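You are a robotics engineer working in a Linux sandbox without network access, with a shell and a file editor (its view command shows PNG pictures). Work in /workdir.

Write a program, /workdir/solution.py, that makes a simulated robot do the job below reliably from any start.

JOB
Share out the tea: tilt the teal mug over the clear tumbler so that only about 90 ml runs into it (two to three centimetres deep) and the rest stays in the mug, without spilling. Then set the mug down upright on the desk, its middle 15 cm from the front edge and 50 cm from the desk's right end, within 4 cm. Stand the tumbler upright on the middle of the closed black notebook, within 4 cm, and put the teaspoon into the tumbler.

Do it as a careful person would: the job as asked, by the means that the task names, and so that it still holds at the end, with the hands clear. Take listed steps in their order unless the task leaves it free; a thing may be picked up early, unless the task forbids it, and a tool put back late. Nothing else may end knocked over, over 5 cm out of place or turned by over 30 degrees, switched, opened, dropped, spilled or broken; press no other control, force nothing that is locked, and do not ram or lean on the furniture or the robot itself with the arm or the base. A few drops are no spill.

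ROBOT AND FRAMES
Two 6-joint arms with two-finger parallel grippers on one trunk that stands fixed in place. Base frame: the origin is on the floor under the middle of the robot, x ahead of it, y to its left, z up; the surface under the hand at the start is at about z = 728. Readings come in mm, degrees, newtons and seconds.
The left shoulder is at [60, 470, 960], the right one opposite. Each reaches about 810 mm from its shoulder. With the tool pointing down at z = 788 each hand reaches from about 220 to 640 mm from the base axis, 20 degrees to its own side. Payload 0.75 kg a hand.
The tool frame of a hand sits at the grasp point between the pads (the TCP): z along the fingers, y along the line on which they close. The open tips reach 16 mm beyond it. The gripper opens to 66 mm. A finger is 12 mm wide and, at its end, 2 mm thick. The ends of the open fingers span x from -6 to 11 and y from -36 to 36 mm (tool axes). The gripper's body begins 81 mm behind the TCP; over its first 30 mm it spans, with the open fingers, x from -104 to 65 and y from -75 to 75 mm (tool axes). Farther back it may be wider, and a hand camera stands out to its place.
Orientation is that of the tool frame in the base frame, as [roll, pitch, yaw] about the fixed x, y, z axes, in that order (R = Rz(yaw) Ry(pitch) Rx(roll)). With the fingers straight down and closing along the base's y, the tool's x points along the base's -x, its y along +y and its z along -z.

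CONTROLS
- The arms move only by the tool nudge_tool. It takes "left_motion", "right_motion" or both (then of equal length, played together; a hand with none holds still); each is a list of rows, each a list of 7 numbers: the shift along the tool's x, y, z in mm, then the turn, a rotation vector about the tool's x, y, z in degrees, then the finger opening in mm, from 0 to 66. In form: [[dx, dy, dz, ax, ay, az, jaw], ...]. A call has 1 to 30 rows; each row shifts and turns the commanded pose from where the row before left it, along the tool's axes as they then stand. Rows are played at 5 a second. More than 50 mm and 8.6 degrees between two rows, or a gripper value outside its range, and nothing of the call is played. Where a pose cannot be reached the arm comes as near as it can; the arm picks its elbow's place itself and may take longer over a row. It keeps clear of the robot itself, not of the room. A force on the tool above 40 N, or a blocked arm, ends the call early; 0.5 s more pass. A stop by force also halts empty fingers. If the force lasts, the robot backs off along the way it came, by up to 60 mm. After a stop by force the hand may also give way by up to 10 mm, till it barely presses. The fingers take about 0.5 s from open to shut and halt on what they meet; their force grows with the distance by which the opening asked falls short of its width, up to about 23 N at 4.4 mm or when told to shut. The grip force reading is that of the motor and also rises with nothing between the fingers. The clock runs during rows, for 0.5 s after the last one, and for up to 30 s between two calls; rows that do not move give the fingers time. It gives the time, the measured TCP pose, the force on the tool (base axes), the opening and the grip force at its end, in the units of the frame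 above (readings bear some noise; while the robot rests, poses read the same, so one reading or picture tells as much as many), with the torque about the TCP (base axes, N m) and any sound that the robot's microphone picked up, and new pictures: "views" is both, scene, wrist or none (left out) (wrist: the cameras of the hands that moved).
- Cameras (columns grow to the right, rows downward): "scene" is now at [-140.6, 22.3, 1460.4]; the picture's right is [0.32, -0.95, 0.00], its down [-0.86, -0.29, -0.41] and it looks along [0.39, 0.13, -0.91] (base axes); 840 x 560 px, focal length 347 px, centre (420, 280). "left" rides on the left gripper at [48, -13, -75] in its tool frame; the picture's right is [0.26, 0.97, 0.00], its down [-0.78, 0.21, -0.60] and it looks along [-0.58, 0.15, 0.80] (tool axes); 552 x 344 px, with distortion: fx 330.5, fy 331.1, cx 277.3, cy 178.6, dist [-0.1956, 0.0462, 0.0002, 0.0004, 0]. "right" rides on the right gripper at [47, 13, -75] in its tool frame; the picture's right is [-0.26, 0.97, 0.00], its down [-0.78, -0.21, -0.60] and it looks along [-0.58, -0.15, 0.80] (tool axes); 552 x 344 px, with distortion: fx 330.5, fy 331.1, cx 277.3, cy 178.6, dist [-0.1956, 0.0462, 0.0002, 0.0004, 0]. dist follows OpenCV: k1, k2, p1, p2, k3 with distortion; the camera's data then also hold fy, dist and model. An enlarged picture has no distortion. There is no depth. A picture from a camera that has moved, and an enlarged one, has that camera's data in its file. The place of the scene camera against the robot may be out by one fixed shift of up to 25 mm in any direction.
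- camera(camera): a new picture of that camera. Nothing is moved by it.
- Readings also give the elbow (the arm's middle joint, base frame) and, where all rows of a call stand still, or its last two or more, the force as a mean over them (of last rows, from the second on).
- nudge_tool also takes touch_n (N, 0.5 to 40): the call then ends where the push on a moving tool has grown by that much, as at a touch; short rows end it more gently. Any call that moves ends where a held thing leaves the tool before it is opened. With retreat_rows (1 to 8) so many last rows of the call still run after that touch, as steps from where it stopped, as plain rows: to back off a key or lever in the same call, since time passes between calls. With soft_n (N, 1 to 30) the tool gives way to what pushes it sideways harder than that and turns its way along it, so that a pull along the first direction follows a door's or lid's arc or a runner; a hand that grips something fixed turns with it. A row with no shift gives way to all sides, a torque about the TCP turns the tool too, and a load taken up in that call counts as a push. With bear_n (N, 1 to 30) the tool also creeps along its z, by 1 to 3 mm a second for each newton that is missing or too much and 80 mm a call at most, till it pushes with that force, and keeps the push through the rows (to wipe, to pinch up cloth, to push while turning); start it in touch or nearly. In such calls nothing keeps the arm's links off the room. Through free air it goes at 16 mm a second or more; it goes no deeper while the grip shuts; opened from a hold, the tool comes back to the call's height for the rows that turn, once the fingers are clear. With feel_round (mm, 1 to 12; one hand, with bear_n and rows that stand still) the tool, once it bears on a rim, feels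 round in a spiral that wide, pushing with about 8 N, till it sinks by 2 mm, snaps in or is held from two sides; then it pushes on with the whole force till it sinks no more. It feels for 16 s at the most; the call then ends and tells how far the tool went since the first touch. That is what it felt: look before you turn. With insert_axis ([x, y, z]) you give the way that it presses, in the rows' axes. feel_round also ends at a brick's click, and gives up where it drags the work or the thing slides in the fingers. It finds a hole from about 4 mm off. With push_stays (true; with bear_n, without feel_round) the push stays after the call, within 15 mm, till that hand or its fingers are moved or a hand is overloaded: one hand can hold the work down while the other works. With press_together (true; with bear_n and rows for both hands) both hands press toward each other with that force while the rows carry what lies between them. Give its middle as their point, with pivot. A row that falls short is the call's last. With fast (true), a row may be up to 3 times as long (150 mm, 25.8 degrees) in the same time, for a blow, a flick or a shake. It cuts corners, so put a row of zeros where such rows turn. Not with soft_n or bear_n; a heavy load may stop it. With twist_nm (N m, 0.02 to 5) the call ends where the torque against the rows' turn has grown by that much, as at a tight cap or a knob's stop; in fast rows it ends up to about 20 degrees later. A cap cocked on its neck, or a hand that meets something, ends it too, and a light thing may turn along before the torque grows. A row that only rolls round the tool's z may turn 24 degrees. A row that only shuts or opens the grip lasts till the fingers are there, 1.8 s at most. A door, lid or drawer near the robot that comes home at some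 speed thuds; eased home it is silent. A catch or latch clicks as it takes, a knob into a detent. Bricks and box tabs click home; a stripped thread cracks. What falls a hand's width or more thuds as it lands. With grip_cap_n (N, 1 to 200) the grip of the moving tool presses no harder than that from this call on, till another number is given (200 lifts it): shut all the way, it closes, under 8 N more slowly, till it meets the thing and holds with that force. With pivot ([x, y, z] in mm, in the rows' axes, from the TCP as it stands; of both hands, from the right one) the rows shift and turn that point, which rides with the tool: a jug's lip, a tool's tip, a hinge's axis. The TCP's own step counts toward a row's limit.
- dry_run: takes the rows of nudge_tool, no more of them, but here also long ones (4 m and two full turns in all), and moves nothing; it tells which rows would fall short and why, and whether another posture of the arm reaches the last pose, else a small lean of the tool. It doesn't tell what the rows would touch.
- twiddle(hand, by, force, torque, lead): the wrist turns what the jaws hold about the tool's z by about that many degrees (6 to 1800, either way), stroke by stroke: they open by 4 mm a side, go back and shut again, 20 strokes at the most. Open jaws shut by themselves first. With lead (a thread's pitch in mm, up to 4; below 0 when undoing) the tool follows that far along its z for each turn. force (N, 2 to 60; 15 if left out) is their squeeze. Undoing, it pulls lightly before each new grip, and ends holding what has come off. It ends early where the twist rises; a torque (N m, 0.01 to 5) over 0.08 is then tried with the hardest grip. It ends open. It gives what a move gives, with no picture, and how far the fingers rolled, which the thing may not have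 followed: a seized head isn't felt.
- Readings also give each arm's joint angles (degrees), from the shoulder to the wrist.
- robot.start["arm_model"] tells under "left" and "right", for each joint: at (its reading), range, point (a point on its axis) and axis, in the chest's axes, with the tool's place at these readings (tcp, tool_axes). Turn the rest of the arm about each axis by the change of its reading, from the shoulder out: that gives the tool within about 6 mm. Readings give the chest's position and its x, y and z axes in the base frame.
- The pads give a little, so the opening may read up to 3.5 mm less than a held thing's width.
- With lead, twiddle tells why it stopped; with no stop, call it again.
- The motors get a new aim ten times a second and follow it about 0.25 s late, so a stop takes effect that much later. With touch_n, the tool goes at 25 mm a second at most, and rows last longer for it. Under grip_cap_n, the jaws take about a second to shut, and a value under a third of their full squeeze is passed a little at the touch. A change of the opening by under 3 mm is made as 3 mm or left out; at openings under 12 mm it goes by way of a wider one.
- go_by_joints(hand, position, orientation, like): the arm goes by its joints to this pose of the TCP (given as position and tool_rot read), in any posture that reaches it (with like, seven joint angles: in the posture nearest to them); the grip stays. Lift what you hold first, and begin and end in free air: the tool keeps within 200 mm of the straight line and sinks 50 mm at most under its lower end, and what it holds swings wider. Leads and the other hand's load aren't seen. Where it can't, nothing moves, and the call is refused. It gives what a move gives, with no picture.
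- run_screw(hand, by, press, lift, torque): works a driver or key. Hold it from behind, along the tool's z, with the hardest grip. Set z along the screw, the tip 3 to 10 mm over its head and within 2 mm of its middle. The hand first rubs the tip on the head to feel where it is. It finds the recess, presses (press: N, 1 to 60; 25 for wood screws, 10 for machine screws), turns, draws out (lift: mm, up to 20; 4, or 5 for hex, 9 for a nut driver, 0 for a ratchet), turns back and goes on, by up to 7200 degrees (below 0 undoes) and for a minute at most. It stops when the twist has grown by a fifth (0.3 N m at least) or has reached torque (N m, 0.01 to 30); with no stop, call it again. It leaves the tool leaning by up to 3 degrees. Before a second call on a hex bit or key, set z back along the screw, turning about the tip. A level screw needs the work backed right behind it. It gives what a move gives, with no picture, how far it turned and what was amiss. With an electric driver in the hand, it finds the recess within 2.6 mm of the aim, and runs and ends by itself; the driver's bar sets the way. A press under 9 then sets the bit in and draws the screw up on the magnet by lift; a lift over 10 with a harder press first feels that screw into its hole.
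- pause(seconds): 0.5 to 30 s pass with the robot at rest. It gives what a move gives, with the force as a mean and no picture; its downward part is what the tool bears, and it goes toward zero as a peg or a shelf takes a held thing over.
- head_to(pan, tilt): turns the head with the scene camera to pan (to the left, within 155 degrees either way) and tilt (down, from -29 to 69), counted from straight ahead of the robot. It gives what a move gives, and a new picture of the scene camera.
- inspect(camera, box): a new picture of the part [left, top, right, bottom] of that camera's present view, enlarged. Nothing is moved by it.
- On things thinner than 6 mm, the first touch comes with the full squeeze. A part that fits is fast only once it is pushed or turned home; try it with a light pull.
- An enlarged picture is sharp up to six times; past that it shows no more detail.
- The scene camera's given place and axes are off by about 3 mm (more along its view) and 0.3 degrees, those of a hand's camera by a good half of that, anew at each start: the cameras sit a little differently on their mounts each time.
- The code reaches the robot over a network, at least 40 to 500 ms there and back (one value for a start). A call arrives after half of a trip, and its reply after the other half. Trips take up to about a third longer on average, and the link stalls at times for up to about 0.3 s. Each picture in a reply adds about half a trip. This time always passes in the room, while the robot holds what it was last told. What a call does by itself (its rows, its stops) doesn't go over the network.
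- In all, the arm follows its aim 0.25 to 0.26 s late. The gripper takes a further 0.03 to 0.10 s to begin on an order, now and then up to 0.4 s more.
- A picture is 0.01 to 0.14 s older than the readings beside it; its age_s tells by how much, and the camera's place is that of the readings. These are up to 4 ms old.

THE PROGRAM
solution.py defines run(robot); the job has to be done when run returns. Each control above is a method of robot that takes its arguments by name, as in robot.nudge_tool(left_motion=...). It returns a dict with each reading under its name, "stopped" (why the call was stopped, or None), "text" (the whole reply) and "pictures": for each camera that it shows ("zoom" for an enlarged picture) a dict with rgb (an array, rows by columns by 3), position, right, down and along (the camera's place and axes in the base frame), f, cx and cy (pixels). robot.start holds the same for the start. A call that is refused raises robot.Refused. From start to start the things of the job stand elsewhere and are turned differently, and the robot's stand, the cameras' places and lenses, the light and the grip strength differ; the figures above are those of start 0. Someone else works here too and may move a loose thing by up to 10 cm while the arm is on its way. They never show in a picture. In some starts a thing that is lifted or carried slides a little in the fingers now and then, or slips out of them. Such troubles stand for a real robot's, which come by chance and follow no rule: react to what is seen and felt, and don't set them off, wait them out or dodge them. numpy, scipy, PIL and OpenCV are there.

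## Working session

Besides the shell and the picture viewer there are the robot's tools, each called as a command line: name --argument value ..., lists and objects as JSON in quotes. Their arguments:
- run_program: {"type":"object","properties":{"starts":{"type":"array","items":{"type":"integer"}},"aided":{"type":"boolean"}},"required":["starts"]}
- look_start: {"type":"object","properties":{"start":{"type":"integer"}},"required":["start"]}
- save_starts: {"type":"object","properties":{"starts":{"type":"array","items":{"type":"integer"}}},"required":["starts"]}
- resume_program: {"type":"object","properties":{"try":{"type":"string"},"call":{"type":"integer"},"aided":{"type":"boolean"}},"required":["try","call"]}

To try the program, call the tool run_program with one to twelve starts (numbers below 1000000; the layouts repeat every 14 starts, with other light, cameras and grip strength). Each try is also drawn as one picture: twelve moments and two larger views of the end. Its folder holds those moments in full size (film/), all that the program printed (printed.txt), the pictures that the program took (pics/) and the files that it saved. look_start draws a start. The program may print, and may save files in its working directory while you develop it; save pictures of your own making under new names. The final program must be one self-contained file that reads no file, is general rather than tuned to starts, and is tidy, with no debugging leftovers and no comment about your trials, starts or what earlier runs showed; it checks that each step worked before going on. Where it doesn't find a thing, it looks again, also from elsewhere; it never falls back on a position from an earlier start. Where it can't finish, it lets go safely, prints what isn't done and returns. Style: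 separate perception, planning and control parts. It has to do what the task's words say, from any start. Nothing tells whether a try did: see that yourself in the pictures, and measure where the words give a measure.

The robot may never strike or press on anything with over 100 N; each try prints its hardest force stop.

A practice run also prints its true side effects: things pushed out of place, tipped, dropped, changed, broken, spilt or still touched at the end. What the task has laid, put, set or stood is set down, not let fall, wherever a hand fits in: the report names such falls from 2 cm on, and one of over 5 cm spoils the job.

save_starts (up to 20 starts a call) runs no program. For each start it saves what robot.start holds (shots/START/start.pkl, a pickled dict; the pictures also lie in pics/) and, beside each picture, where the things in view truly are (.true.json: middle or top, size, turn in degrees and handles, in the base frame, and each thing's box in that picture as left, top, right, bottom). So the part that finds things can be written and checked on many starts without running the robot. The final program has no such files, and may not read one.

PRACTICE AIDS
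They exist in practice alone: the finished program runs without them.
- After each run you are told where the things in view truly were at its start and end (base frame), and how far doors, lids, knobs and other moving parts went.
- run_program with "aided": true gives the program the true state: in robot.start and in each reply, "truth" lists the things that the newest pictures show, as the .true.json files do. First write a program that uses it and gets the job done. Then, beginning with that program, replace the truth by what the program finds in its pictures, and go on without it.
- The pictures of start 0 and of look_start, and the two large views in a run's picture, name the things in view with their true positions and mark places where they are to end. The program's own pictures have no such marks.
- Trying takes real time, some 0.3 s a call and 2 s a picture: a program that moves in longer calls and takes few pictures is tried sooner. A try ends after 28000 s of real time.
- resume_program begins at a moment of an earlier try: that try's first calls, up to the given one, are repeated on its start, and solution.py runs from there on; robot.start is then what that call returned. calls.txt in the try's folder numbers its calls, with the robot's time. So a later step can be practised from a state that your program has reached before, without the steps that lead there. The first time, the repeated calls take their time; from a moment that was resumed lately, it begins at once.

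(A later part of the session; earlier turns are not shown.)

run_program --starts '[315,316,317,318,319,320,321]'

```text
start 315: the program ran to its end; ended at 293 s after 148 calls; force stops 0; side effects: none; picture: runs/033_start315/film.png
truly, at the start (base frame, mm): mug middle [301.0, -261.0, 775.0], turned 163.0 degrees; tumbler middle [352.0, -41.0, 774.0], turned -109.0 degrees; desk front top [285.0, -100.0, 728.0], turned -90.0 degrees; notebook middle [269.0, 124.0, 734.0], turned -86.0 degrees; teaspoon middle [351.0, 269.0, 735.0], turned -7.0 degrees; monitor power button middle [621.0, -215.0, 868.0], slid to -0.0 (shut 0.0, open 2.0); memory card middle [446.0, -168.0, 729.0], turned -78.0 degrees; enter key middle [484.0, -109.0, 736.0], slid to -0.0 (shut 0.0, open 2.0); keypad point key middle [484.0, -92.0, 736.0], slid to -0.0 (shut 0.0, open 2.0); keypad equals key middle [503.0, -109.0, 738.0], slid to -0.0 (shut 0.0, open 2.0); usb stick middle [529.0, -172.0, 732.0], turned -105.0 degrees; keypad three key middle [502.0, -92.0, 738.0], slid to -0.0 (shut 0.0, open 2.0); keypad plus key middle [521.0, -109.0, 739.0], slid to -0.0 (shut 0.0, open 2.0); input one release tab middle [651.0, -310.0, 857.0], turned to -0.0 degrees (shut 0.0, open 30.0); keypad zero key middle [483.0, -66.0, 736.0], slid to -0.0 (shut 0.0, open 2.0); keypad two key middle [502.0, -74.0, 738.0], slid to -0.0 (shut 0.0, open 2.0)
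truly, at the end (base frame, mm): mug middle [297.0, -278.0, 775.0], turned -159.0 degrees; tumbler middle [281.0, 116.0, 787.0], turned -94.0 degrees; desk front top [285.0, -100.0, 728.0], turned -90.0 degrees; notebook middle [269.0, 124.0, 734.0], turned -86.0 degrees; teaspoon middle [272.0, 108.0, 808.0], turned 37.0 degrees; microfibre cloth middle [329.0, 694.0, 731.0], its own corners [[164.0, 864.0, 731.0], [162.0, 540.0, 732.0], [485.0, 532.0, 731.0], [487.0, 855.0, 733.0]], 100% lying open; condenser microphone middle [500.0, -530.0, 738.0], turned 87.0 degrees; headphone volume knob middle [618.0, -490.0, 849.0], turned to 0.0 degrees (shut 0.0, open 270.0); main volume knob middle [623.0, -461.0, 842.0], turned to 45.0 degrees (shut 0.0, open 270.0); monitor mix knob middle [636.0, -392.0, 848.0], turned to 135.0 degrees (shut 0.0, open 270.0); headphone plug middle [628.0, -492.0, 822.0], turned -100.0 degrees; wireless mouse middle [545.0, -338.0, 752.0], turned -104.0 degrees; input two gain knob middle [639.0, -373.0, 849.0], turned to 0.0 degrees (shut 0.0, open 270.0); right mouse button middle [569.0, -360.0, 762.0], slid to -0.0 (shut 0.0, open 1.0); input two release tab middle [643.0, -352.0, 857.0], turned to -0.0 degrees (shut 0.0, open 30.0); mouse pad middle [530.0, -346.0, 729.0], turned -98.0 degrees
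truly, parts that move: monitor power button slides from 0 (shut) to 2 (open) mm: -0 at the start, -0 to -0 on the way, -0 at the end; enter key slides from 0 (shut) to 2 (open) mm: -0 at the start, -0 to -0 on the way, -0 at the end; keypad point key slides from 0 (shut) to 2 (open) mm: -0 at the start, -0 to -0 on the way, -0 at the end; keypad equals key slides from 0 (shut) to 2 (open) mm: -0 at the start, -0 to -0 on the way, -0 at the end; keypad three key slides from 0 (shut) to 2 (open) mm: -0 at the start, -0 to -0 on the way, -0 at the end; keypad plus key slides from 0 (shut) to 2 (open) mm: -0 at the start, -0 to -0 on the way, -0 at the end; input one release tab turns from 0 (shut) to 30 (open) degrees: -0 at the start, -0 to -0 on the way, -0 at the end; keypad zero key slides from 0 (shut) to 2 (open) mm: -0 at the start, -0 to -0 on the way, -0 at the end
The tumbler holds 86 ml.
The job is done.

start 316: the program ran to its end; ended at 497 s after 223 calls; force stops 0; side effects: none; picture: runs/033_start316/film.png
truly, at the start (base frame, mm): mug middle [450.0, -170.0, 775.0], turned -28.0 degrees; tumbler middle [310.0, -145.0, 774.0], turned 45.0 degrees; desk front top [385.0, -150.0, 728.0], turned -90.0 degrees; notebook middle [423.0, 63.0, 734.0], turned 102.0 degrees; teaspoon middle [438.0, 366.0, 735.0], turned 68.0 degrees; space bar middle [579.0, 93.0, 736.0], slid to -0.0 (shut 0.0, open 2.0); altgr key middle [580.0, 23.0, 736.0], slid to -0.0 (shut 0.0, open 2.0); menu key middle [581.0, 0.0, 736.0], slid to -0.0 (shut 0.0, open 2.0); m key middle [598.0, 67.0, 738.0], slid to -0.0 (shut 0.0, open 2.0); right ctrl key middle [581.0, -23.0, 736.0], slid to -0.0 (shut 0.0, open 2.0); n key middle [598.0, 85.0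, 738.0], slid to -0.0 (shut 0.0, open 2.0); comma key middle [599.0, 49.0, 738.0], slid to -0.0 (shut 0.0, open 2.0); alt key middle [578.0, 162.0, 736.0], slid to -0.0 (shut 0.0, open 2.0); b key middle [597.0, 102.0, 738.0], slid to -0.0 (shut 0.0, open 2.0); point key middle [599.0, 32.0, 738.0], slid to -0.0 (shut 0.0, open 2.0); v key middle [597.0, 120.0, 738.0], slid to -0.0 (shut 0.0, open 2.0)
truly, at the end (base frame, mm): mug middle [393.0, -322.0, 775.0], turned -151.0 degrees; tumbler middle [425.0, 70.0, 787.0], turned -53.0 degrees; desk front top [385.0, -150.0, 728.0], turned -90.0 degrees; notebook middle [423.0, 63.0, 734.0], turned 102.0 degrees; teaspoon middle [419.0, 56.0, 810.0], turned 41.0 degrees; microfibre cloth middle [429.0, 644.0, 731.0], its own corners [[264.0, 814.0, 731.0], [261.0, 490.0, 732.0], [585.0, 482.0, 731.0], [587.0, 805.0, 733.0]], 100% lying open
truly, parts that move: space bar slides from 0 (shut) to 2 (open) mm: -0 at the start, -0 to -0 on the way, -0 at the end; altgr key slides from 0 (shut) to 2 (open) mm: -0 at the start, -0 to -0 on the way, -0 at the end; menu key slides from 0 (shut) to 2 (open) mm: -0 at the start, -0 to -0 on the way, -0 at the end; m key slides from 0 (shut) to 2 (open) mm: -0 at the start, -0 to -0 on the way, -0 at the end; right ctrl key slides from 0 (shut) to 2 (open) mm: -0 at the start, -0 to -0 on the way, -0 at the end; n key slides from 0 (shut) to 2 (open) mm: -0 at the start, -0 to -0 on the way, -0 at the end; comma key slides from 0 (shut) to 2 (open) mm: -0 at the start, -0 to -0 on the way, -0 at the end; alt key slides from 0 (shut) to 2 (open) mm: -0 at the start, -0 to -0 on the way, -0 at the end
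The tumbler holds 85 ml.
While putting the teaspoon into the tumbler: the left arm was stopped in row 9 (left hand): the held thing left the tool.
The job is done.

start 317: the program ran to its end; ended at 322 s after 201 calls; force stops 0; side effects: none; picture: runs/033_start317/film.png
truly, at the start (base frame, mm): mug middle [297.0, -211.0, 775.0], turned 41.0 degrees; tumbler middle [433.0, -158.0, 774.0], turned 177.0 degrees; desk front top [378.0, -95.0, 728.0], turned -135.0 degrees; notebook middle [483.0, 35.0, 734.0], turned 38.0 degrees; teaspoon middle [639.0, 270.0, 735.0], turned 128.0 degrees; memory card middle [444.0, -257.0, 729.0], turned -123.0 degrees; enter key middle [513.0, -243.0, 736.0], slid to -0.0 (shut 0.0, open 2.0); keypad point key middle [525.0, -230.0, 736.0], slid to -0.0 (shut 0.0, open 2.0); keypad equals key middle [526.0, -256.0, 738.0], slid to -0.0 (shut 0.0, open 2.0); keypad three key middle [538.0, -243.0, 738.0], slid to -0.0 (shut 0.0, open 2.0); keypad zero key middle [543.0, -211.0, 736.0], slid to -0.0 (shut 0.0, open 2.0); usb stick middle [500.0, -319.0, 732.0], turned -150.0 degrees; keypad plus key middle [539.0, -269.0, 739.0], slid to -0.0 (shut 0.0, open 2.0); keypad two key middle [550.0, -230.0, 738.0], slid to -0.0 (shut 0.0, open 2.0); keypad six key middle [552.0, -256.0, 739.0], slid to -0.0 (shut 0.0, open 2.0); keypad one key middle [563.0, -218.0, 738.0], slid to -0.0 (shut 0.0, open 2.0)
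truly, at the end (base frame, mm): mug middle [281.0, -231.0, 775.0], turned 16.0 degrees; tumbler middle [486.0, 38.0, 787.0], turned -173.0 degrees; desk front top [378.0, -95.0, 728.0], turned -135.0 degrees; notebook middle [483.0, 35.0, 734.0], turned 38.0 degrees; teaspoon middle [485.0, 25.0, 808.0], turned 97.0 degrees; monitor mix knob middle [420.0, -550.0, 848.0], turned to 135.0 degrees (shut 0.0, open 270.0); input two gain knob middle [436.0, -539.0, 849.0], turned to 0.0 degrees (shut 0.0, open 270.0); main volume knob middle [362.0, -590.0, 842.0], turned to 45.0 degrees (shut 0.0, open 270.0); headphone volume knob middle [338.0, -607.0, 849.0], turned to 0.0 degrees (shut 0.0, open 270.0); input one gain knob middle [471.0, -514.0, 849.0], turned to 0.0 degrees (shut 0.0, open 270.0); input one release tab middle [489.0, -503.0, 857.0], turned to -0.0 degrees (shut 0.0, open 30.0); headphone plug middle [344.0, -615.0, 822.0], turned -145.0 degrees; monitor power button middle [535.0, -415.0, 868.0], slid to -0.0 (shut 0.0, open 2.0); right mouse button middle [396.0, -481.0, 762.0], slid to -0.0 (shut 0.0, open 1.0); scroll wheel middle [409.0, -473.0, 760.0], turned to 0.0 degrees (shut 0.0, open 360.0); studio speaker middle [498.0, -669.0, 1082.0], turned -145.0 degrees
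truly, parts that move: enter key slides from 0 (shut) to 2 (open) mm: -0 at the start, -0 to -0 on the way, -0 at the end; keypad point key slides from 0 (shut) to 2 (open) mm: -0 at the start, -0 to -0 on the way, -0 at the end; keypad equals key slides from 0 (shut) to 2 (open) mm: -0 at the start, -0 to -0 on the way, -0 at the end; keypad three key slides from 0 (shut) to 2 (open) mm: -0 at the start, -0 to -0 on the way, -0 at the end; keypad zero key slides from 0 (shut) to 2 (open) mm: -0 at the start, -0 to -0 on the way, -0 at the end; keypad plus key slides from 0 (shut) to 2 (open) mm: -0 at the start, -0 to -0 on the way, -0 at the end; keypad two key slides from 0 (shut) to 2 (open) mm: -0 at the start, -0 to -0 on the way, -0 at the end; keypad six key slides from 0 (shut) to 2 (open) mm: -0 at the start, -0 to -0 on the way, -0 at the end
The tumbler holds 87 ml.
The job is done.

start 318: the program ran to its end; ended at 250 s after 126 calls; force stops 0; side effects: none; picture: runs/033_start318/film.png
truly, at the start (base frame, mm): mug middle [359.0, -246.0, 775.0], turned 139.0 degrees; tumbler middle [323.0, -74.0, 774.0], turned -174.0 degrees; notebook middle [357.0, 96.0, 734.0], turned 108.0 degrees; teaspoon middle [411.0, 294.0, 735.0], turned -72.0 degrees; space bar middle [529.0, 143.0, 736.0], slid to -0.0 (shut 0.0, open 2.0); altgr key middle [530.0, 73.0, 736.0], slid to -0.0 (shut 0.0, open 2.0); menu key middle [531.0, 50.0, 736.0], slid to -0.0 (shut 0.0, open 2.0); m key middle [548.0, 117.0, 738.0], slid to -0.0 (shut 0.0, open 2.0); n key middle [548.0, 135.0, 738.0], slid to -0.0 (shut 0.0, open 2.0); comma key middle [549.0, 99.0, 738.0], slid to -0.0 (shut 0.0, open 2.0); b key middle [547.0, 152.0, 738.0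], slid to -0.0 (shut 0.0, open 2.0); point key middle [549.0, 82.0, 738.0], slid to -0.0 (shut 0.0, open 2.0); alt key middle [528.0, 213.0, 736.0], slid to -0.0 (shut 0.0, open 2.0); right ctrl key middle [531.0, 27.0, 736.0], slid to -0.0 (shut 0.0, open 2.0); v key middle [547.0, 170.0, 738.0], slid to -0.0 (shut 0.0, open 2.0); slash key middle [549.0, 64.0, 738.0], slid to -0.0 (shut 0.0, open 2.0)
truly, at the end (base frame, mm): mug middle [350.0, -276.0, 775.0], turned -165.0 degrees; tumbler middle [348.0, 82.0, 787.0], turned 177.0 degrees; desk front top [335.0, -100.0, 728.0], turned -90.0 degrees; notebook middle [357.0, 96.0, 734.0], turned 108.0 degrees; teaspoon middle [338.0, 74.0, 808.0], turned 53.0 degrees; microfibre cloth middle [379.0, 694.0, 731.0], its own corners [[214.0, 864.0, 731.0], [212.0, 540.0, 732.0], [535.0, 532.0, 731.0], [537.0, 855.0, 733.0]], 100% lying open; right speaker power switch middle [669.0, -483.0, 1109.0], turned to -11.0 degrees (shut -11.0, open 11.0); left speaker power switch middle [687.0, 460.0, 1104.0], turned to -11.0 degrees (shut -11.0, open 11.0); condenser microphone middle [550.0, -530.0, 738.0], turned 87.0 degrees; headphone volume knob middle [668.0, -490.0, 849.0], turned to 0.0 degrees (shut 0.0, open 270.0); wireless mouse middle [595.0, -338.0, 752.0], turned -104.0 degrees; main volume knob middle [673.0, -461.0, 842.0], turned to 45.0 degrees (shut 0.0, open 270.0); mouse pad middle [580.0, -346.0, 729.0], turned -98.0 degrees; right mouse button middle [619.0, -360.0, 762.0], slid to -0.0 (shut 0.0, open 1.0); headphone plug middle [678.0, -492.0, 822.0], turned -100.0 degrees
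truly, parts that move: space bar slides from 0 (shut) to 2 (open) mm: -0 at the start, -0 to -0 on the way, -0 at the end; altgr key slides from 0 (shut) to 2 (open) mm: -0 at the start, -0 to -0 on the way, -0 at the end; menu key slides from 0 (shut) to 2 (open) mm: -0 at the start, -0 to -0 on the way, -0 at the end; m key slides from 0 (shut) to 2 (open) mm: -0 at the start, -0 to -0 on the way, -0 at the end; n key slides from 0 (shut) to 2 (open) mm: -0 at the start, -0 to -0 on the way, -0 at the end; comma key slides from 0 (shut) to 2 (open) mm: -0 at the start, -0 to -0 on the way, -0 at the end; b key slides from 0 (shut) to 2 (open) mm: -0 at the start, -0 to -0 on the way, -0 at the end; point key slides from 0 (shut) to 2 (open) mm: -0 at the start, -0 to -0 on the way, -0 at the end
The tumbler holds 85 ml.
The job is done.

start 319: the program ran to its end; ended at 318 s after 149 calls; force stops 0; side effects: none; picture: runs/033_start319/film.png
truly, at the start (base frame, mm): mug middle [297.0, -190.0, 775.0], turned 62.0 degrees; tumbler middle [305.0, -33.0, 774.0], turned -82.0 degrees; desk front top [335.0, -100.0, 728.0], turned -90.0 degrees; notebook middle [385.0, 107.0, 734.0], turned -90.0 degrees; teaspoon middle [311.0, 321.0, 735.0], turned 77.0 degrees; memory card middle [496.0, -168.0, 729.0], turned -78.0 degrees; monitor power button middle [671.0, -215.0, 868.0], slid to -0.0 (shut 0.0, open 2.0); enter key middle [534.0, -110.0, 736.0], slid to -0.0 (shut 0.0, open 2.0); keypad point key middle [534.0, -92.0, 736.0], slid to -0.0 (shut 0.0, open 2.0); keypad equals key middle [553.0, -109.0, 738.0], slid to -0.0 (shut 0.0, open 2.0); space bar middle [529.0, 143.0, 736.0], slid to -0.0 (shut 0.0, open 2.0); keypad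 zero key middle [533.0, -66.0, 736.0], slid to -0.0 (shut 0.0, open 2.0); keypad three key middle [552.0, -92.0, 738.0], slid to -0.0 (shut 0.0, open 2.0); alt key middle [528.0, 213.0, 736.0], slid to -0.0 (shut 0.0, open 2.0); keypad plus key middle [571.0, -109.0, 739.0], slid to -0.0 (shut 0.0, open 2.0); usb stick middle [579.0, -172.0, 732.0], turned -105.0 degrees
truly, at the end (base frame, mm): mug middle [358.0, -266.0, 775.0], turned 161.0 degrees; tumbler middle [377.0, 110.0, 787.0], turned -83.0 degrees; desk front top [335.0, -100.0, 728.0], turned -90.0 degrees; notebook middle [385.0, 107.0, 734.0], turned -90.0 degrees; teaspoon middle [370.0, 100.0, 809.0], turned 57.0 degrees; microfibre cloth middle [379.0, 694.0, 731.0], its own corners [[214.0, 864.0, 731.0], [212.0, 540.0, 732.0], [535.0, 532.0, 731.0], [537.0, 855.0, 733.0]], 100% lying open; condenser microphone middle [550.0, -530.0, 738.0], turned 87.0 degrees; headphone volume knob middle [668.0, -490.0, 849.0], turned to 0.0 degrees (shut 0.0, open 270.0); wireless mouse middle [595.0, -338.0, 752.0], turned -104.0 degrees; main volume knob middle [673.0, -461.0, 842.0], turned to 45.0 degrees (shut 0.0, open 270.0); mouse pad middle [580.0, -346.0, 729.0], turned -98.0 degrees; right mouse button middle [619.0, -360.0, 762.0], slid to -0.0 (shut 0.0, open 1.0); headphone plug middle [678.0, -492.0, 822.0], turned -100.0 degrees; monitor mix knob middle [686.0, -392.0, 848.0], turned to 135.0 degrees (shut 0.0, open 270.0)
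truly, parts that move: monitor power button slides from 0 (shut) to 2 (open) mm: -0 at the start, -0 to -0 on the way, -0 at the end; enter key slides from 0 (shut) to 2 (open) mm: -0 at the start, -0 to -0 on the way, -0 at the end; keypad point key slides from 0 (shut) to 2 (open) mm: -0 at the start, -0 to -0 on the way, -0 at the end; keypad equals key slides from 0 (shut) to 2 (open) mm: -0 at the start, -0 to -0 on the way, -0 at the end; space bar slides from 0 (shut) to 2 (open) mm: -0 at the start, -0 to -0 on the way, -0 at the end; keypad zero key slides from 0 (shut) to 2 (open) mm: -0 at the start, -0 to -0 on the way, -0 at the end; keypad three key slides from 0 (shut) to 2 (open) mm: -0 at the start, -0 to -0 on the way, -0 at the end; alt key slides from 0 (shut) to 2 (open) mm: -0 at the start, -0 to -0 on the way, -0 at the end
The tumbler holds 87 ml.
The job is done.

start 320: the program ran to its end; ended at 263 s after 151 calls; force stops 0; side effects: none; picture: runs/033_start320/film.png
truly, at the start (base frame, mm): mug middle [294.0, -145.0, 775.0], turned 61.0 degrees; tumbler middle [379.0, 14.0, 774.0], turned 138.0 degrees; desk front top [335.0, -50.0, 728.0], turned -90.0 degrees; notebook middle [323.0, 187.0, 734.0], turned 74.0 degrees; teaspoon middle [269.0, 402.0, 735.0], turned 128.0 degrees; memory card middle [496.0, -118.0, 729.0], turned -78.0 degrees; monitor screen middle [709.0, 130.0, 1051.0], turned to -0.0 degrees (shut 0.0, open 12.0); enter key middle [534.0, -60.0, 736.0], slid to -0.0 (shut 0.0, open 2.0); keypad point key middle [534.0, -42.0, 736.0], slid to -0.0 (shut 0.0, open 2.0)
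truly, at the end (base frame, mm): mug middle [355.0, -224.0, 775.0], turned -172.0 degrees; tumbler middle [323.0, 187.0, 787.0], turned 137.0 degrees; desk front top [335.0, -50.0, 728.0], turned -90.0 degrees; notebook middle [323.0, 187.0, 734.0], turned 74.0 degrees; teaspoon middle [310.0, 186.0, 808.0], turned 11.0 degrees; microfibre cloth middle [379.0, 744.0, 731.0], its own corners [[214.0, 914.0, 731.0], [212.0, 590.0, 732.0], [535.0, 582.0, 731.0], [537.0, 905.0, 733.0]], 100% lying open; condenser microphone middle [550.0, -480.0, 738.0], turned 87.0 degrees; headphone volume knob middle [668.0, -440.0, 849.0], turned to 0.0 degrees (shut 0.0, open 270.0); main volume knob middle [673.0, -411.0, 842.0], turned to 45.0 degrees (shut 0.0, open 270.0); headphone plug middle [678.0, -442.0, 822.0], turned -100.0 degrees; ctrl key middle [527.0, 308.0, 736.0], slid to -0.0 (shut 0.0, open 2.0)
truly, parts that move: monitor screen turns from 0 (shut) to 12 (open) degrees: -0 at the start, -0 to -0 on the way, -0 at the end; enter key slides from 0 (shut) to 2 (open) mm: -0 at the start, -0 to -0 on the way, -0 at the end; keypad point key slides from 0 (shut) to 2 (open) mm: -0 at the start, -0 to -0 on the way, -0 at the end; ctrl key slides from 0 (shut) to 2 (open) mm: -0 at the start, -0 to -0 on the way, -0 at the end; right speaker power switch turns from -11 (shut) to 11 (open) degrees: -11 at the start, -11 to -11 on the way, -11 at the end; main volume knob turns from 0 (shut) to 270 (open) degrees: 45 at the start, 45 to 45 on the way, 45 at the end; monitor mix knob turns from 0 (shut) to 270 (open) degrees: 135 at the start, 135 to 135 on the way, 135 at the end; right mouse button slides from 0 (shut) to 1 (open) mm: -0 at the start, -0 to -0 on the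 way, -0 at the end
The tumbler holds 80 ml.
The job is done.

start 321: the program ran to its end; ended at 315 s after 164 calls; force stops 0; side effects: none; picture: runs/033_start321/film.png
truly, at the start (base frame, mm): mug middle [348.0, -197.0, 775.0], turned -139.0 degrees; tumbler middle [315.0, -60.0, 774.0], turned -8.0 degrees; desk front top [335.0, -100.0, 728.0], turned -90.0 degrees; notebook middle [391.0, 122.0, 734.0], turned -92.0 degrees; teaspoon middle [343.0, 312.0, 735.0], turned -136.0 degrees; altgr key middle [530.0, 74.0, 736.0], slid to -0.0 (shut 0.0, open 2.0); space bar middle [529.0, 143.0, 736.0], slid to -0.0 (shut 0.0, open 2.0); menu key middle [531.0, 50.0, 736.0], slid to -0.0 (shut 0.0, open 2.0); right ctrl key middle [531.0, 27.0, 736.0], slid to -0.0 (shut 0.0, open 2.0); comma key middle [549.0, 100.0, 738.0], slid to -0.0 (shut 0.0, open 2.0); point key middle [549.0, 82.0, 738.0], slid to -0.0 (shut 0.0, open 2.0); m key middle [548.0, 117.0, 738.0], slid to -0.0 (shut 0.0, open 2.0); slash key middle [549.0, 64.0, 738.0], slid to -0.0 (shut 0.0, open 2.0); n key middle [548.0, 135.0, 738.0], slid to -0.0 (shut 0.0, open 2.0); left key middle [532.0, 1.0, 736.0], slid to -0.0 (shut 0.0, open 2.0); b key middle [547.0, 152.0, 738.0], slid to -0.0 (shut 0.0, open 2.0)
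truly, at the end (base frame, mm): mug middle [368.0, -279.0, 775.0], turned -15.0 degrees; tumbler middle [390.0, 117.0, 787.0], turned -11.0 degrees; desk front top [335.0, -100.0, 728.0], turned -90.0 degrees; notebook middle [391.0, 122.0, 734.0], turned -92.0 degrees; teaspoon middle [380.0, 109.0, 808.0], turned 49.0 degrees; microfibre cloth middle [379.0, 694.0, 731.0], its own corners [[213.0, 864.0, 731.0], [211.0, 540.0, 732.0], [534.0, 532.0, 731.0], [536.0, 855.0, 733.0]], 100% lying open; condenser microphone middle [550.0, -530.0, 738.0], turned 87.0 degrees; headphone volume knob middle [668.0, -490.0, 849.0], turned to 0.0 degrees (shut 0.0, open 270.0); wireless mouse middle [595.0, -338.0, 752.0], turned -104.0 degrees; main volume knob middle [673.0, -461.0, 842.0], turned to 45.0 degrees (shut 0.0, open 270.0); mouse pad middle [580.0, -346.0, 729.0], turned -98.0 degrees; right mouse button middle [620.0, -360.0, 762.0], slid to -0.0 (shut 0.0, open 1.0); headphone plug middle [678.0, -492.0, 822.0], turned -100.0 degrees; monitor mix knob middle [686.0, -392.0, 848.0], turned to 135.0 degrees (shut 0.0, open 270.0)
truly, parts that move: altgr key slides from 0 (shut) to 2 (open) mm: -0 at the start, -0 to -0 on the way, -0 at the end; space bar slides from 0 (shut) to 2 (open) mm: -0 at the start, -0 to -0 on the way, -0 at the end; menu key slides from 0 (shut) to 2 (open) mm: -0 at the start, -0 to -0 on the way, -0 at the end; right ctrl key slides from 0 (shut) to 2 (open) mm: -0 at the start, -0 to -0 on the way, -0 at the end; comma key slides from 0 (shut) to 2 (open) mm: -0 at the start, -0 to -0 on the way, -0 at the end; point key slides from 0 (shut) to 2 (open) mm: -0 at the start, -0 to -0 on the way, -0 at the end; m key slides from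 0 (shut) to 2 (open) mm: -0 at the start, -0 to -0 on the way, -0 at the end; slash key slides from 0 (shut) to 2 (open) mm: -0 at the start, -0 to -0 on the way, -0 at the end
The tumbler holds 90 ml.
While putting the teaspoon into the tumbler: the teaspoon is not where it was.
The job is done.
```

run_program --starts '[322,323,324,325,326,327,328]'

```text
start 322: the program ran to its end; ended at 386 s after 202 calls; force stops 0; side effects: none; picture: runs/034_start322/film.png
truly, at the start (base frame, mm): mug middle [378.0, -285.0, 775.0], turned -93.0 degrees; tumbler middle [289.0, -140.0, 774.0], turned -37.0 degrees; desk front top [335.0, -100.0, 728.0], turned -90.0 degrees; notebook middle [371.0, 76.0, 734.0], turned 149.0 degrees; teaspoon middle [320.0, 323.0, 735.0], turned -180.0 degrees; menu key middle [531.0, 50.0, 736.0], slid to -0.0 (shut 0.0, open 2.0); right ctrl key middle [531.0, 27.0, 736.0], slid to -0.0 (shut 0.0, open 2.0); altgr key middle [530.0, 74.0, 736.0], slid to -0.0 (shut 0.0, open 2.0); left key middle [532.0, 1.0, 736.0], slid to -0.0 (shut 0.0, open 2.0); down key middle [532.0, -16.0, 736.0], slid to -0.0 (shut 0.0, open 2.0); right shift key middle [550.0, 36.0, 738.0], slid to -0.0 (shut 0.0, open 2.0); slash key middle [549.0, 64.0, 738.0], slid to -0.0 (shut 0.0, open 2.0); right key middle [533.0, -34.0, 736.0], slid to -0.0 (shut 0.0, open 2.0); point key middle [549.0, 82.0, 738.0], slid to -0.0 (shut 0.0, open 2.0); comma key middle [549.0, 100.0, 738.0], slid to -0.0 (shut 0.0, open 2.0); space bar middle [529.0, 143.0, 736.0], slid to -0.0 (shut 0.0, open 2.0)
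truly, at the end (base frame, mm): mug middle [339.0, -273.0, 775.0], turned -162.0 degrees; tumbler middle [371.0, 75.0, 787.0], turned 135.0 degrees; desk front top [335.0, -100.0, 728.0], turned -90.0 degrees; notebook middle [371.0, 76.0, 734.0], turned 149.0 degrees; teaspoon middle [359.0, 70.0, 808.0], turned 42.0 degrees; microfibre cloth middle [379.0, 694.0, 731.0], its own corners [[213.0, 864.0, 731.0], [211.0, 540.0, 732.0], [534.0, 532.0, 731.0], [536.0, 855.0, 733.0]], 100% lying open; condenser microphone middle [550.0, -530.0, 738.0], turned 87.0 degrees; headphone volume knob middle [668.0, -490.0, 849.0], turned to 0.0 degrees (shut 0.0, open 270.0); wireless mouse middle [595.0, -338.0, 752.0], turned -104.0 degrees; main volume knob middle [673.0, -461.0, 842.0], turned to 45.0 degrees (shut 0.0, open 270.0); mouse pad middle [580.0, -346.0, 729.0], turned -98.0 degrees; right mouse button middle [620.0, -360.0, 762.0], slid to -0.0 (shut 0.0, open 1.0); headphone plug middle [678.0, -492.0, 822.0], turned -100.0 degrees; monitor mix knob middle [686.0, -392.0, 848.0], turned to 135.0 degrees (shut 0.0, open 270.0)
truly, parts that move: menu key slides from 0 (shut) to 2 (open) mm: -0 at the start, -0 to -0 on the way, -0 at the end; right ctrl key slides from 0 (shut) to 2 (open) mm: -0 at the start, -0 to -0 on the way, -0 at the end; altgr key slides from 0 (shut) to 2 (open) mm: -0 at the start, -0 to -0 on the way, -0 at the end; left key slides from 0 (shut) to 2 (open) mm: -0 at the start, -0 to -0 on the way, -0 at the end; down key slides from 0 (shut) to 2 (open) mm: -0 at the start, -0 to -0 on the way, -0 at the end; right shift key slides from 0 (shut) to 2 (open) mm: -0 at the start, -0 to -0 on the way, -0 at the end; slash key slides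 from 0 (shut) to 2 (open) mm: -0 at the start, -0 to -0 on the way, -0 at the end; right key slides from 0 (shut) to 2 (open) mm: -0 at the start, -0 to -0 on the way, -0 at the end
The tumbler holds 85 ml.
The job is done.

start 323: the program ran to its end; ended at 286 s after 153 calls; force stops 0; side effects: none; picture: runs/034_start323/film.png
truly, at the start (base frame, mm): mug middle [431.0, -298.0, 775.0], turned 80.0 degrees; tumbler middle [395.0, -136.0, 774.0], turned 73.0 degrees; desk front top [385.0, -150.0, 728.0], turned -90.0 degrees; notebook middle [344.0, 60.0, 734.0], turned -81.0 degrees; teaspoon middle [392.0, 299.0, 735.0], turned -111.0 degrees; altgr key middle [580.0, 24.0, 736.0], slid to -0.0 (shut 0.0, open 2.0); menu key middle [581.0, 0.0, 736.0], slid to -0.0 (shut 0.0, open 2.0); space bar middle [579.0, 93.0, 736.0], slid to -0.0 (shut 0.0, open 2.0); right ctrl key middle [581.0, -23.0, 736.0], slid to -0.0 (shut 0.0, open 2.0); comma key middle [599.0, 50.0, 738.0], slid to -0.0 (shut 0.0, open 2.0); point key middle [599.0, 32.0, 738.0], slid to -0.0 (shut 0.0, open 2.0); m key middle [598.0, 67.0, 738.0], slid to -0.0 (shut 0.0, open 2.0); left key middle [582.0, -49.0, 736.0], slid to -0.0 (shut 0.0, open 2.0); slash key middle [599.0, 14.0, 738.0], slid to -0.0 (shut 0.0, open 2.0); n key middle [598.0, 85.0, 738.0], slid to -0.0 (shut 0.0, open 2.0); b key middle [597.0, 102.0, 738.0], slid to -0.0 (shut 0.0, open 2.0)
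truly, at the end (base frame, mm): mug middle [393.0, -317.0, 775.0], turned 176.0 degrees; tumbler middle [353.0, 63.0, 787.0], turned -56.0 degrees; desk front top [385.0, -150.0, 728.0], turned -90.0 degrees; notebook middle [344.0, 60.0, 734.0], turned -81.0 degrees; teaspoon middle [341.0, 59.0, 808.0], turned 27.0 degrees; microfibre cloth middle [429.0, 644.0, 731.0], its own corners [[263.0, 814.0, 731.0], [261.0, 490.0, 732.0], [584.0, 482.0, 731.0], [586.0, 805.0, 733.0]], 100% lying open
truly, parts that move: altgr key slides from 0 (shut) to 2 (open) mm: -0 at the start, -0 to -0 on the way, -0 at the end; menu key slides from 0 (shut) to 2 (open) mm: -0 at the start, -0 to -0 on the way, -0 at the end; space bar slides from 0 (shut) to 2 (open) mm: -0 at the start, -0 to -0 on the way, -0 at the end; right ctrl key slides from 0 (shut) to 2 (open) mm: -0 at the start, -0 to -0 on the way, -0 at the end; comma key slides from 0 (shut) to 2 (open) mm: -0 at the start, -0 to -0 on the way, -0 at the end; point key slides from 0 (shut) to 2 (open) mm: -0 at the start, -0 to -0 on the way, -0 at the end; m key slides from 0 (shut) to 2 (open) mm: -0 at the start, -0 to -0 on the way, -0 at the end; left key slides from 0 (shut) to 2 (open) mm: -0 at the start, -0 to -0 on the way, -0 at the end
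The tumbler holds 88 ml.
The job is done.

start 324: the program ran to its end; ended at 286 s after 148 calls; force stops 0; side effects: none; picture: runs/034_start324/film.png
truly, at the start (base frame, mm): mug middle [302.0, -214.0, 775.0], turned 112.0 degrees; tumbler middle [307.0, -40.0, 774.0], turned 133.0 degrees; desk front top [335.0, -100.0, 728.0], turned -90.0 degrees; notebook middle [383.0, 137.0, 734.0], turned -99.0 degrees; teaspoon middle [364.0, 315.0, 735.0], turned 103.0 degrees; memory card middle [496.0, -168.0, 729.0], turned -78.0 degrees; space bar middle [529.0, 143.0, 736.0], slid to -0.0 (shut 0.0, open 2.0); alt key middle [528.0, 213.0, 736.0], slid to -0.0 (shut 0.0, open 2.0); altgr key middle [530.0, 74.0, 736.0], slid to -0.0 (shut 0.0, open 2.0); b key middle [547.0, 152.0, 738.0], slid to -0.0 (shut 0.0, open 2.0); n key middle [548.0, 135.0, 738.0], slid to -0.0 (shut 0.0, open 2.0); v key middle [547.0, 170.0, 738.0], slid to -0.0 (shut 0.0, open 2.0); m key middle [548.0, 117.0, 738.0], slid to -0.0 (shut 0.0, open 2.0); enter key middle [534.0, -109.0, 736.0], slid to -0.0 (shut 0.0, open 2.0); opt key middle [527.0, 235.0, 736.0], slid to -0.0 (shut 0.0, open 2.0); c key middle [547.0, 187.0, 738.0], slid to -0.0 (shut 0.0, open 2.0)
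truly, at the end (base frame, mm): mug middle [354.0, -284.0, 775.0], turned -152.0 degrees; tumbler middle [374.0, 135.0, 787.0], turned 140.0 degrees; desk front top [335.0, -100.0, 728.0], turned -90.0 degrees; notebook middle [383.0, 137.0, 734.0], turned -99.0 degrees; teaspoon middle [369.0, 124.0, 808.0], turned 55.0 degrees; microfibre cloth middle [379.0, 694.0, 731.0], its own corners [[213.0, 864.0, 731.0], [211.0, 540.0, 732.0], [534.0, 532.0, 731.0], [536.0, 855.0, 733.0]], 100% lying open; condenser microphone middle [550.0, -530.0, 738.0], turned 87.0 degrees; headphone volume knob middle [668.0, -490.0, 849.0], turned to 0.0 degrees (shut 0.0, open 270.0); wireless mouse middle [595.0, -338.0, 752.0], turned -104.0 degrees; main volume knob middle [673.0, -461.0, 842.0], turned to 45.0 degrees (shut 0.0, open 270.0); mouse pad middle [580.0, -346.0, 729.0], turned -98.0 degrees; right mouse button middle [620.0, -360.0, 762.0], slid to -0.0 (shut 0.0, open 1.0); headphone plug middle [678.0, -492.0, 822.0], turned -100.0 degrees; monitor mix knob middle [686.0, -392.0, 848.0], turned to 135.0 degrees (shut 0.0, open 270.0)
truly, parts that move: space bar slides from 0 (shut) to 2 (open) mm: -0 at the start, -0 to -0 on the way, -0 at the end; alt key slides from 0 (shut) to 2 (open) mm: -0 at the start, -0 to -0 on the way, -0 at the end; altgr key slides from 0 (shut) to 2 (open) mm: -0 at the start, -0 to -0 on the way, -0 at the end; b key slides from 0 (shut) to 2 (open) mm: -0 at the start, -0 to -0 on the way, -0 at the end; n key slides from 0 (shut) to 2 (open) mm: -0 at the start, -0 to -0 on the way, -0 at the end; v key slides from 0 (shut) to 2 (open) mm: -0 at the start, -0 to -0 on the way, -0 at the end; m key slides from 0 (shut) to 2 (open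) mm: -0 at the start, -0 to -0 on the way, -0 at the end; enter key slides from 0 (shut) to 2 (open) mm: -0 at the start, -0 to -0 on the way, -0 at the end
The tumbler holds 93 ml.
The job is done.

start 325: the program ran to its end; ended at 327 s after 195 calls; force stops 0; side effects: none; picture: runs/034_start325/film.png
truly, at the start (base frame, mm): mug middle [407.0, -176.0, 775.0], turned 176.0 degrees; tumbler middle [445.0, -37.0, 774.0], turned 7.0 degrees; desk front top [385.0, -100.0, 728.0], turned -90.0 degrees; notebook middle [378.0, 135.0, 734.0], turned 93.0 degrees; teaspoon middle [452.0, 296.0, 735.0], turned -56.0 degrees; memory card middle [546.0, -168.0, 729.0], turned -78.0 degrees; space bar middle [579.0, 143.0, 736.0], slid to -0.0 (shut 0.0, open 2.0); alt key middle [578.0, 213.0, 736.0], slid to -0.0 (shut 0.0, open 2.0); altgr key middle [580.0, 74.0, 736.0], slid to -0.0 (shut 0.0, open 2.0); opt key middle [577.0, 235.0, 736.0], slid to -0.0 (shut 0.0, open 2.0); enter key middle [584.0, -109.0, 736.0], slid to -0.0 (shut 0.0, open 2.0); b key middle [597.0, 152.0, 738.0], slid to -0.0 (shut 0.0, open 2.0); v key middle [597.0, 170.0, 738.0], slid to -0.0 (shut 0.0, open 2.0); n key middle [598.0, 135.0, 738.0], slid to -0.0 (shut 0.0, open 2.0); c key middle [597.0, 187.0, 738.0], slid to -0.0 (shut 0.0, open 2.0); m key middle [598.0, 117.0, 738.0], slid to -0.0 (shut 0.0, open 2.0)
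truly, at the end (base frame, mm): mug middle [403.0, -271.0, 775.0], turned 175.0 degrees; tumbler middle [376.0, 134.0, 787.0], turned 2.0 degrees; desk front top [385.0, -100.0, 728.0], turned -90.0 degrees; notebook middle [378.0, 135.0, 734.0], turned 93.0 degrees; teaspoon middle [370.0, 123.0, 808.0], turned 54.0 degrees; microfibre cloth middle [429.0, 694.0, 731.0], its own corners [[263.0, 864.0, 731.0], [261.0, 540.0, 732.0], [584.0, 532.0, 731.0], [586.0, 855.0, 733.0]], 100% lying open; condenser microphone middle [600.0, -530.0, 738.0], turned 87.0 degrees
truly, parts that move: space bar slides from 0 (shut) to 2 (open) mm: -0 at the start, -0 to -0 on the way, -0 at the end; alt key slides from 0 (shut) to 2 (open) mm: -0 at the start, -0 to -0 on the way, -0 at the end; altgr key slides from 0 (shut) to 2 (open) mm: -0 at the start, -0 to -0 on the way, -0 at the end; opt key slides from 0 (shut) to 2 (open) mm: -0 at the start, -0 to -0 on the way, -0 at the end; enter key slides from 0 (shut) to 2 (open) mm: -0 at the start, -0 to -0 on the way, -0 at the end; b key slides from 0 (shut) to 2 (open) mm: -0 at the start, -0 to -0 on the way, -0 at the end; v key slides from 0 (shut) to 2 (open) mm: -0 at the start, -0 to -0 on the way, -0 at the end; n key slides from 0 (shut) to 2 (open) mm: -0 at the start, -0 to -0 on the way, -0 at the end
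The tumbler holds 85 ml.
The job is done.

start 326: the program ran to its end; ended at 349 s after 198 calls; force stops 0; side effects: none; picture: runs/034_start326/film.png
truly, at the start (base frame, mm): mug middle [366.0, -262.0, 775.0], turned -95.0 degrees; tumbler middle [286.0, -134.0, 774.0], turned 113.0 degrees; desk front top [335.0, -100.0, 728.0], turned -90.0 degrees; notebook middle [387.0, 112.0, 734.0], turned -180.0 degrees; teaspoon middle [308.0, 350.0, 735.0], turned -27.0 degrees; altgr key middle [530.0, 73.0, 736.0], slid to -0.0 (shut 0.0, open 2.0); menu key middle [531.0, 50.0, 736.0], slid to -0.0 (shut 0.0, open 2.0); space bar middle [529.0, 143.0, 736.0], slid to -0.0 (shut 0.0, open 2.0); right ctrl key middle [531.0, 27.0, 736.0], slid to -0.0 (shut 0.0, open 2.0); comma key middle [549.0, 99.0, 738.0], slid to -0.0 (shut 0.0, open 2.0); point key middle [549.0, 82.0, 738.0], slid to -0.0 (shut 0.0, open 2.0); m key middle [548.0, 117.0, 738.0], slid to -0.0 (shut 0.0, open 2.0); slash key middle [549.0, 64.0, 738.0], slid to -0.0 (shut 0.0, open 2.0); n key middle [548.0, 135.0, 738.0], slid to -0.0 (shut 0.0, open 2.0); left key middle [532.0, 1.0, 736.0], slid to -0.0 (shut 0.0, open 2.0); b key middle [547.0, 152.0, 738.0], slid to -0.0 (shut 0.0, open 2.0)
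truly, at the end (base frame, mm): mug middle [367.0, -280.0, 775.0], turned 16.0 degrees; tumbler middle [386.0, 111.0, 787.0], turned 120.0 degrees; desk front top [335.0, -100.0, 728.0], turned -90.0 degrees; notebook middle [387.0, 112.0, 734.0], turned -180.0 degrees; teaspoon middle [377.0, 102.0, 808.0], turned 46.0 degrees; microfibre cloth middle [379.0, 694.0, 731.0], its own corners [[214.0, 864.0, 731.0], [212.0, 540.0, 732.0], [535.0, 532.0, 731.0], [537.0, 855.0, 733.0]], 100% lying open; condenser microphone middle [550.0, -530.0, 738.0], turned 87.0 degrees; headphone volume knob middle [668.0, -490.0, 849.0], turned to 0.0 degrees (shut 0.0, open 270.0); wireless mouse middle [595.0, -338.0, 752.0], turned -104.0 degrees; main volume knob middle [673.0, -461.0, 842.0], turned to 45.0 degrees (shut 0.0, open 270.0); mouse pad middle [580.0, -346.0, 729.0], turned -98.0 degrees; right mouse button middle [619.0, -360.0, 762.0], slid to -0.0 (shut 0.0, open 1.0); floppy disk middle [595.0, 605.0, 730.0], turned -84.0 degrees; headphone plug middle [678.0, -492.0, 822.0], turned -100.0 degrees
truly, parts that move: altgr key slides from 0 (shut) to 2 (open) mm: -0 at the start, -0 to -0 on the way, -0 at the end; menu key slides from 0 (shut) to 2 (open) mm: -0 at the start, -0 to -0 on the way, -0 at the end; space bar slides from 0 (shut) to 2 (open) mm: -0 at the start, -0 to -0 on the way, -0 at the end; right ctrl key slides from 0 (shut) to 2 (open) mm: -0 at the start, -0 to -0 on the way, -0 at the end; comma key slides from 0 (shut) to 2 (open) mm: -0 at the start, -0 to -0 on the way, -0 at the end; point key slides from 0 (shut) to 2 (open) mm: -0 at the start, -0 to -0 on the way, -0 at the end; m key slides from 0 (shut) to 2 (open) mm: -0 at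 the start, -0 to -0 on the way, -0 at the end; slash key slides from 0 (shut) to 2 (open) mm: -0 at the start, -0 to -0 on the way, -0 at the end
The tumbler holds 99 ml.
The job is done.

start 327: the program ran to its end; ended at 286 s after 159 calls; force stops 0; side effects: none; picture: runs/034_start327/film.png
truly, at the start (base frame, mm): mug middle [446.0, -212.0, 775.0], turned 86.0 degrees; tumbler middle [338.0, -93.0, 774.0], turned -162.0 degrees; desk front top [385.0, -100.0, 728.0], turned -90.0 degrees; notebook middle [360.0, 96.0, 734.0], turned -82.0 degrees; teaspoon middle [289.0, 328.0, 735.0], turned -66.0 degrees; altgr key middle [580.0, 74.0, 736.0], slid to -0.0 (shut 0.0, open 2.0); menu key middle [581.0, 50.0, 736.0], slid to -0.0 (shut 0.0, open 2.0); right ctrl key middle [581.0, 27.0, 736.0], slid to -0.0 (shut 0.0, open 2.0); left key middle [582.0, 1.0, 736.0], slid to -0.0 (shut 0.0, open 2.0); space bar middle [579.0, 143.0, 736.0], slid to -0.0 (shut 0.0, open 2.0); down key middle [582.0, -16.0, 736.0], slid to -0.0 (shut 0.0, open 2.0); memory card middle [546.0, -168.0, 729.0], turned -78.0 degrees; slash key middle [599.0, 64.0, 738.0], slid to -0.0 (shut 0.0, open 2.0); point key middle [599.0, 82.0, 738.0], slid to -0.0 (shut 0.0, open 2.0); right key middle [583.0, -34.0, 736.0], slid to -0.0 (shut 0.0, open 2.0); comma key middle [599.0, 100.0, 738.0], slid to -0.0 (shut 0.0, open 2.0)
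truly, at the end (base frame, mm): mug middle [393.0, -274.0, 775.0], turned -156.0 degrees; tumbler middle [357.0, 100.0, 787.0], turned -157.0 degrees; desk front top [385.0, -100.0, 728.0], turned -90.0 degrees; notebook middle [360.0, 96.0, 734.0], turned -82.0 degrees; teaspoon middle [341.0, 97.0, 809.0], turned 41.0 degrees; microfibre cloth middle [429.0, 694.0, 731.0], its own corners [[263.0, 864.0, 731.0], [261.0, 540.0, 732.0], [584.0, 532.0, 731.0], [586.0, 855.0, 733.0]], 100% lying open; condenser microphone middle [600.0, -530.0, 738.0], turned 87.0 degrees
truly, parts that move: altgr key slides from 0 (shut) to 2 (open) mm: -0 at the start, -0 to -0 on the way, -0 at the end; menu key slides from 0 (shut) to 2 (open) mm: -0 at the start, -0 to -0 on the way, -0 at the end; right ctrl key slides from 0 (shut) to 2 (open) mm: -0 at the start, -0 to -0 on the way, -0 at the end; left key slides from 0 (shut) to 2 (open) mm: -0 at the start, -0 to -0 on the way, -0 at the end; space bar slides from 0 (shut) to 2 (open) mm: -0 at the start, -0 to -0 on the way, -0 at the end; down key slides from 0 (shut) to 2 (open) mm: -0 at the start, -0 to -0 on the way, -0 at the end; slash key slides from 0 (shut) to 2 (open) mm: -0 at the start, -0 to -0 on the way, -0 at the end; point key slides from 0 (shut) to 2 (open) mm: -0 at the start, -0 to -0 on the way, -0 at the end
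The tumbler holds 88 ml.
The job is done.

start 328: the program ran to its end; ended at 314 s after 168 calls; force stops 0; side effects: none; picture: runs/034_start328/film.png
truly, at the start (base frame, mm): mug middle [345.0, -184.0, 775.0], turned 23.0 degrees; tumbler middle [331.0, -39.0, 774.0], turned 104.0 degrees; desk front top [335.0, -150.0, 728.0], turned -90.0 degrees; notebook middle [392.0, 122.0, 734.0], turned 92.0 degrees; teaspoon middle [297.0, 301.0, 735.0], turned -107.0 degrees; memory card middle [496.0, -218.0, 729.0], turned -78.0 degrees; enter key middle [534.0, -160.0, 736.0], slid to -0.0 (shut 0.0, open 2.0); keypad point key middle [534.0, -142.0, 736.0], slid to -0.0 (shut 0.0, open 2.0); space bar middle [529.0, 93.0, 736.0], slid to -0.0 (shut 0.0, open 2.0); keypad zero key middle [533.0, -116.0, 736.0], slid to -0.0 (shut 0.0, open 2.0); keypad equals key middle [553.0, -159.0, 738.0], slid to -0.0 (shut 0.0, open 2.0); alt key middle [528.0, 163.0, 736.0], slid to -0.0 (shut 0.0, open 2.0); keypad three key middle [552.0, -142.0, 738.0], slid to -0.0 (shut 0.0, open 2.0); monitor power button middle [671.0, -265.0, 868.0], slid to -0.0 (shut 0.0, open 2.0); opt key middle [527.0, 185.0, 736.0], slid to -0.0 (shut 0.0, open 2.0); v key middle [547.0, 120.0, 738.0], slid to -0.0 (shut 0.0, open 2.0)
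truly, at the end (base frame, mm): mug middle [347.0, -330.0, 775.0], turned -161.0 degrees; tumbler middle [391.0, 121.0, 787.0], turned 122.0 degrees; desk front top [335.0, -150.0, 728.0], turned -90.0 degrees; notebook middle [392.0, 122.0, 734.0], turned 92.0 degrees; teaspoon middle [385.0, 109.0, 808.0], turned 63.0 degrees; microfibre cloth middle [379.0, 644.0, 731.0], its own corners [[214.0, 814.0, 731.0], [211.0, 490.0, 732.0], [535.0, 482.0, 731.0], [537.0, 805.0, 733.0]], 100% lying open; wireless mouse middle [595.0, -388.0, 752.0], turned -104.0 degrees; condenser microphone middle [550.0, -580.0, 738.0], turned 87.0 degrees; memory card middle [496.0, -218.0, 729.0], turned -78.0 degrees; mouse pad middle [580.0, -396.0, 729.0], turned -98.0 degrees; right mouse button middle [619.0, -410.0, 762.0], slid to -0.0 (shut 0.0, open 1.0); floppy disk middle [595.0, 555.0, 730.0], turned -84.0 degrees; headphone volume knob middle [668.0, -540.0, 849.0], turned to 0.0 degrees (shut 0.0, open 270.0); main volume knob middle [673.0, -511.0, 842.0], turned to 45.0 degrees (shut 0.0, open 270.0); monitor mix knob middle [686.0, -442.0, 848.0], turned to 135.0 degrees (shut 0.0, open 270.0); left mouse button middle [627.0, -380.0, 762.0], slid to -0.0 (shut 0.0, open 1.0)
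truly, parts that move: enter key slides from 0 (shut) to 2 (open) mm: -0 at the start, -0 to -0 on the way, -0 at the end; keypad point key slides from 0 (shut) to 2 (open) mm: -0 at the start, -0 to -0 on the way, -0 at the end; space bar slides from 0 (shut) to 2 (open) mm: -0 at the start, -0 to -0 on the way, -0 at the end; keypad zero key slides from 0 (shut) to 2 (open) mm: -0 at the start, -0 to -0 on the way, -0 at the end; keypad equals key slides from 0 (shut) to 2 (open) mm: -0 at the start, -0 to -0 on the way, -0 at the end; alt key slides from 0 (shut) to 2 (open) mm: -0 at the start, -0 to -0 on the way, -0 at the end; keypad three key slides from 0 (shut) to 2 (open) mm: -0 at the start, -0 to -0 on the way, -0 at the end; monitor power button slides from 0 (shut) to 2 (open) mm: -0 at the start, -0 to -0 on the way, -0 at the end
The tumbler holds 63 ml.
The tumbler holds 94 ml.
The job is done.
```

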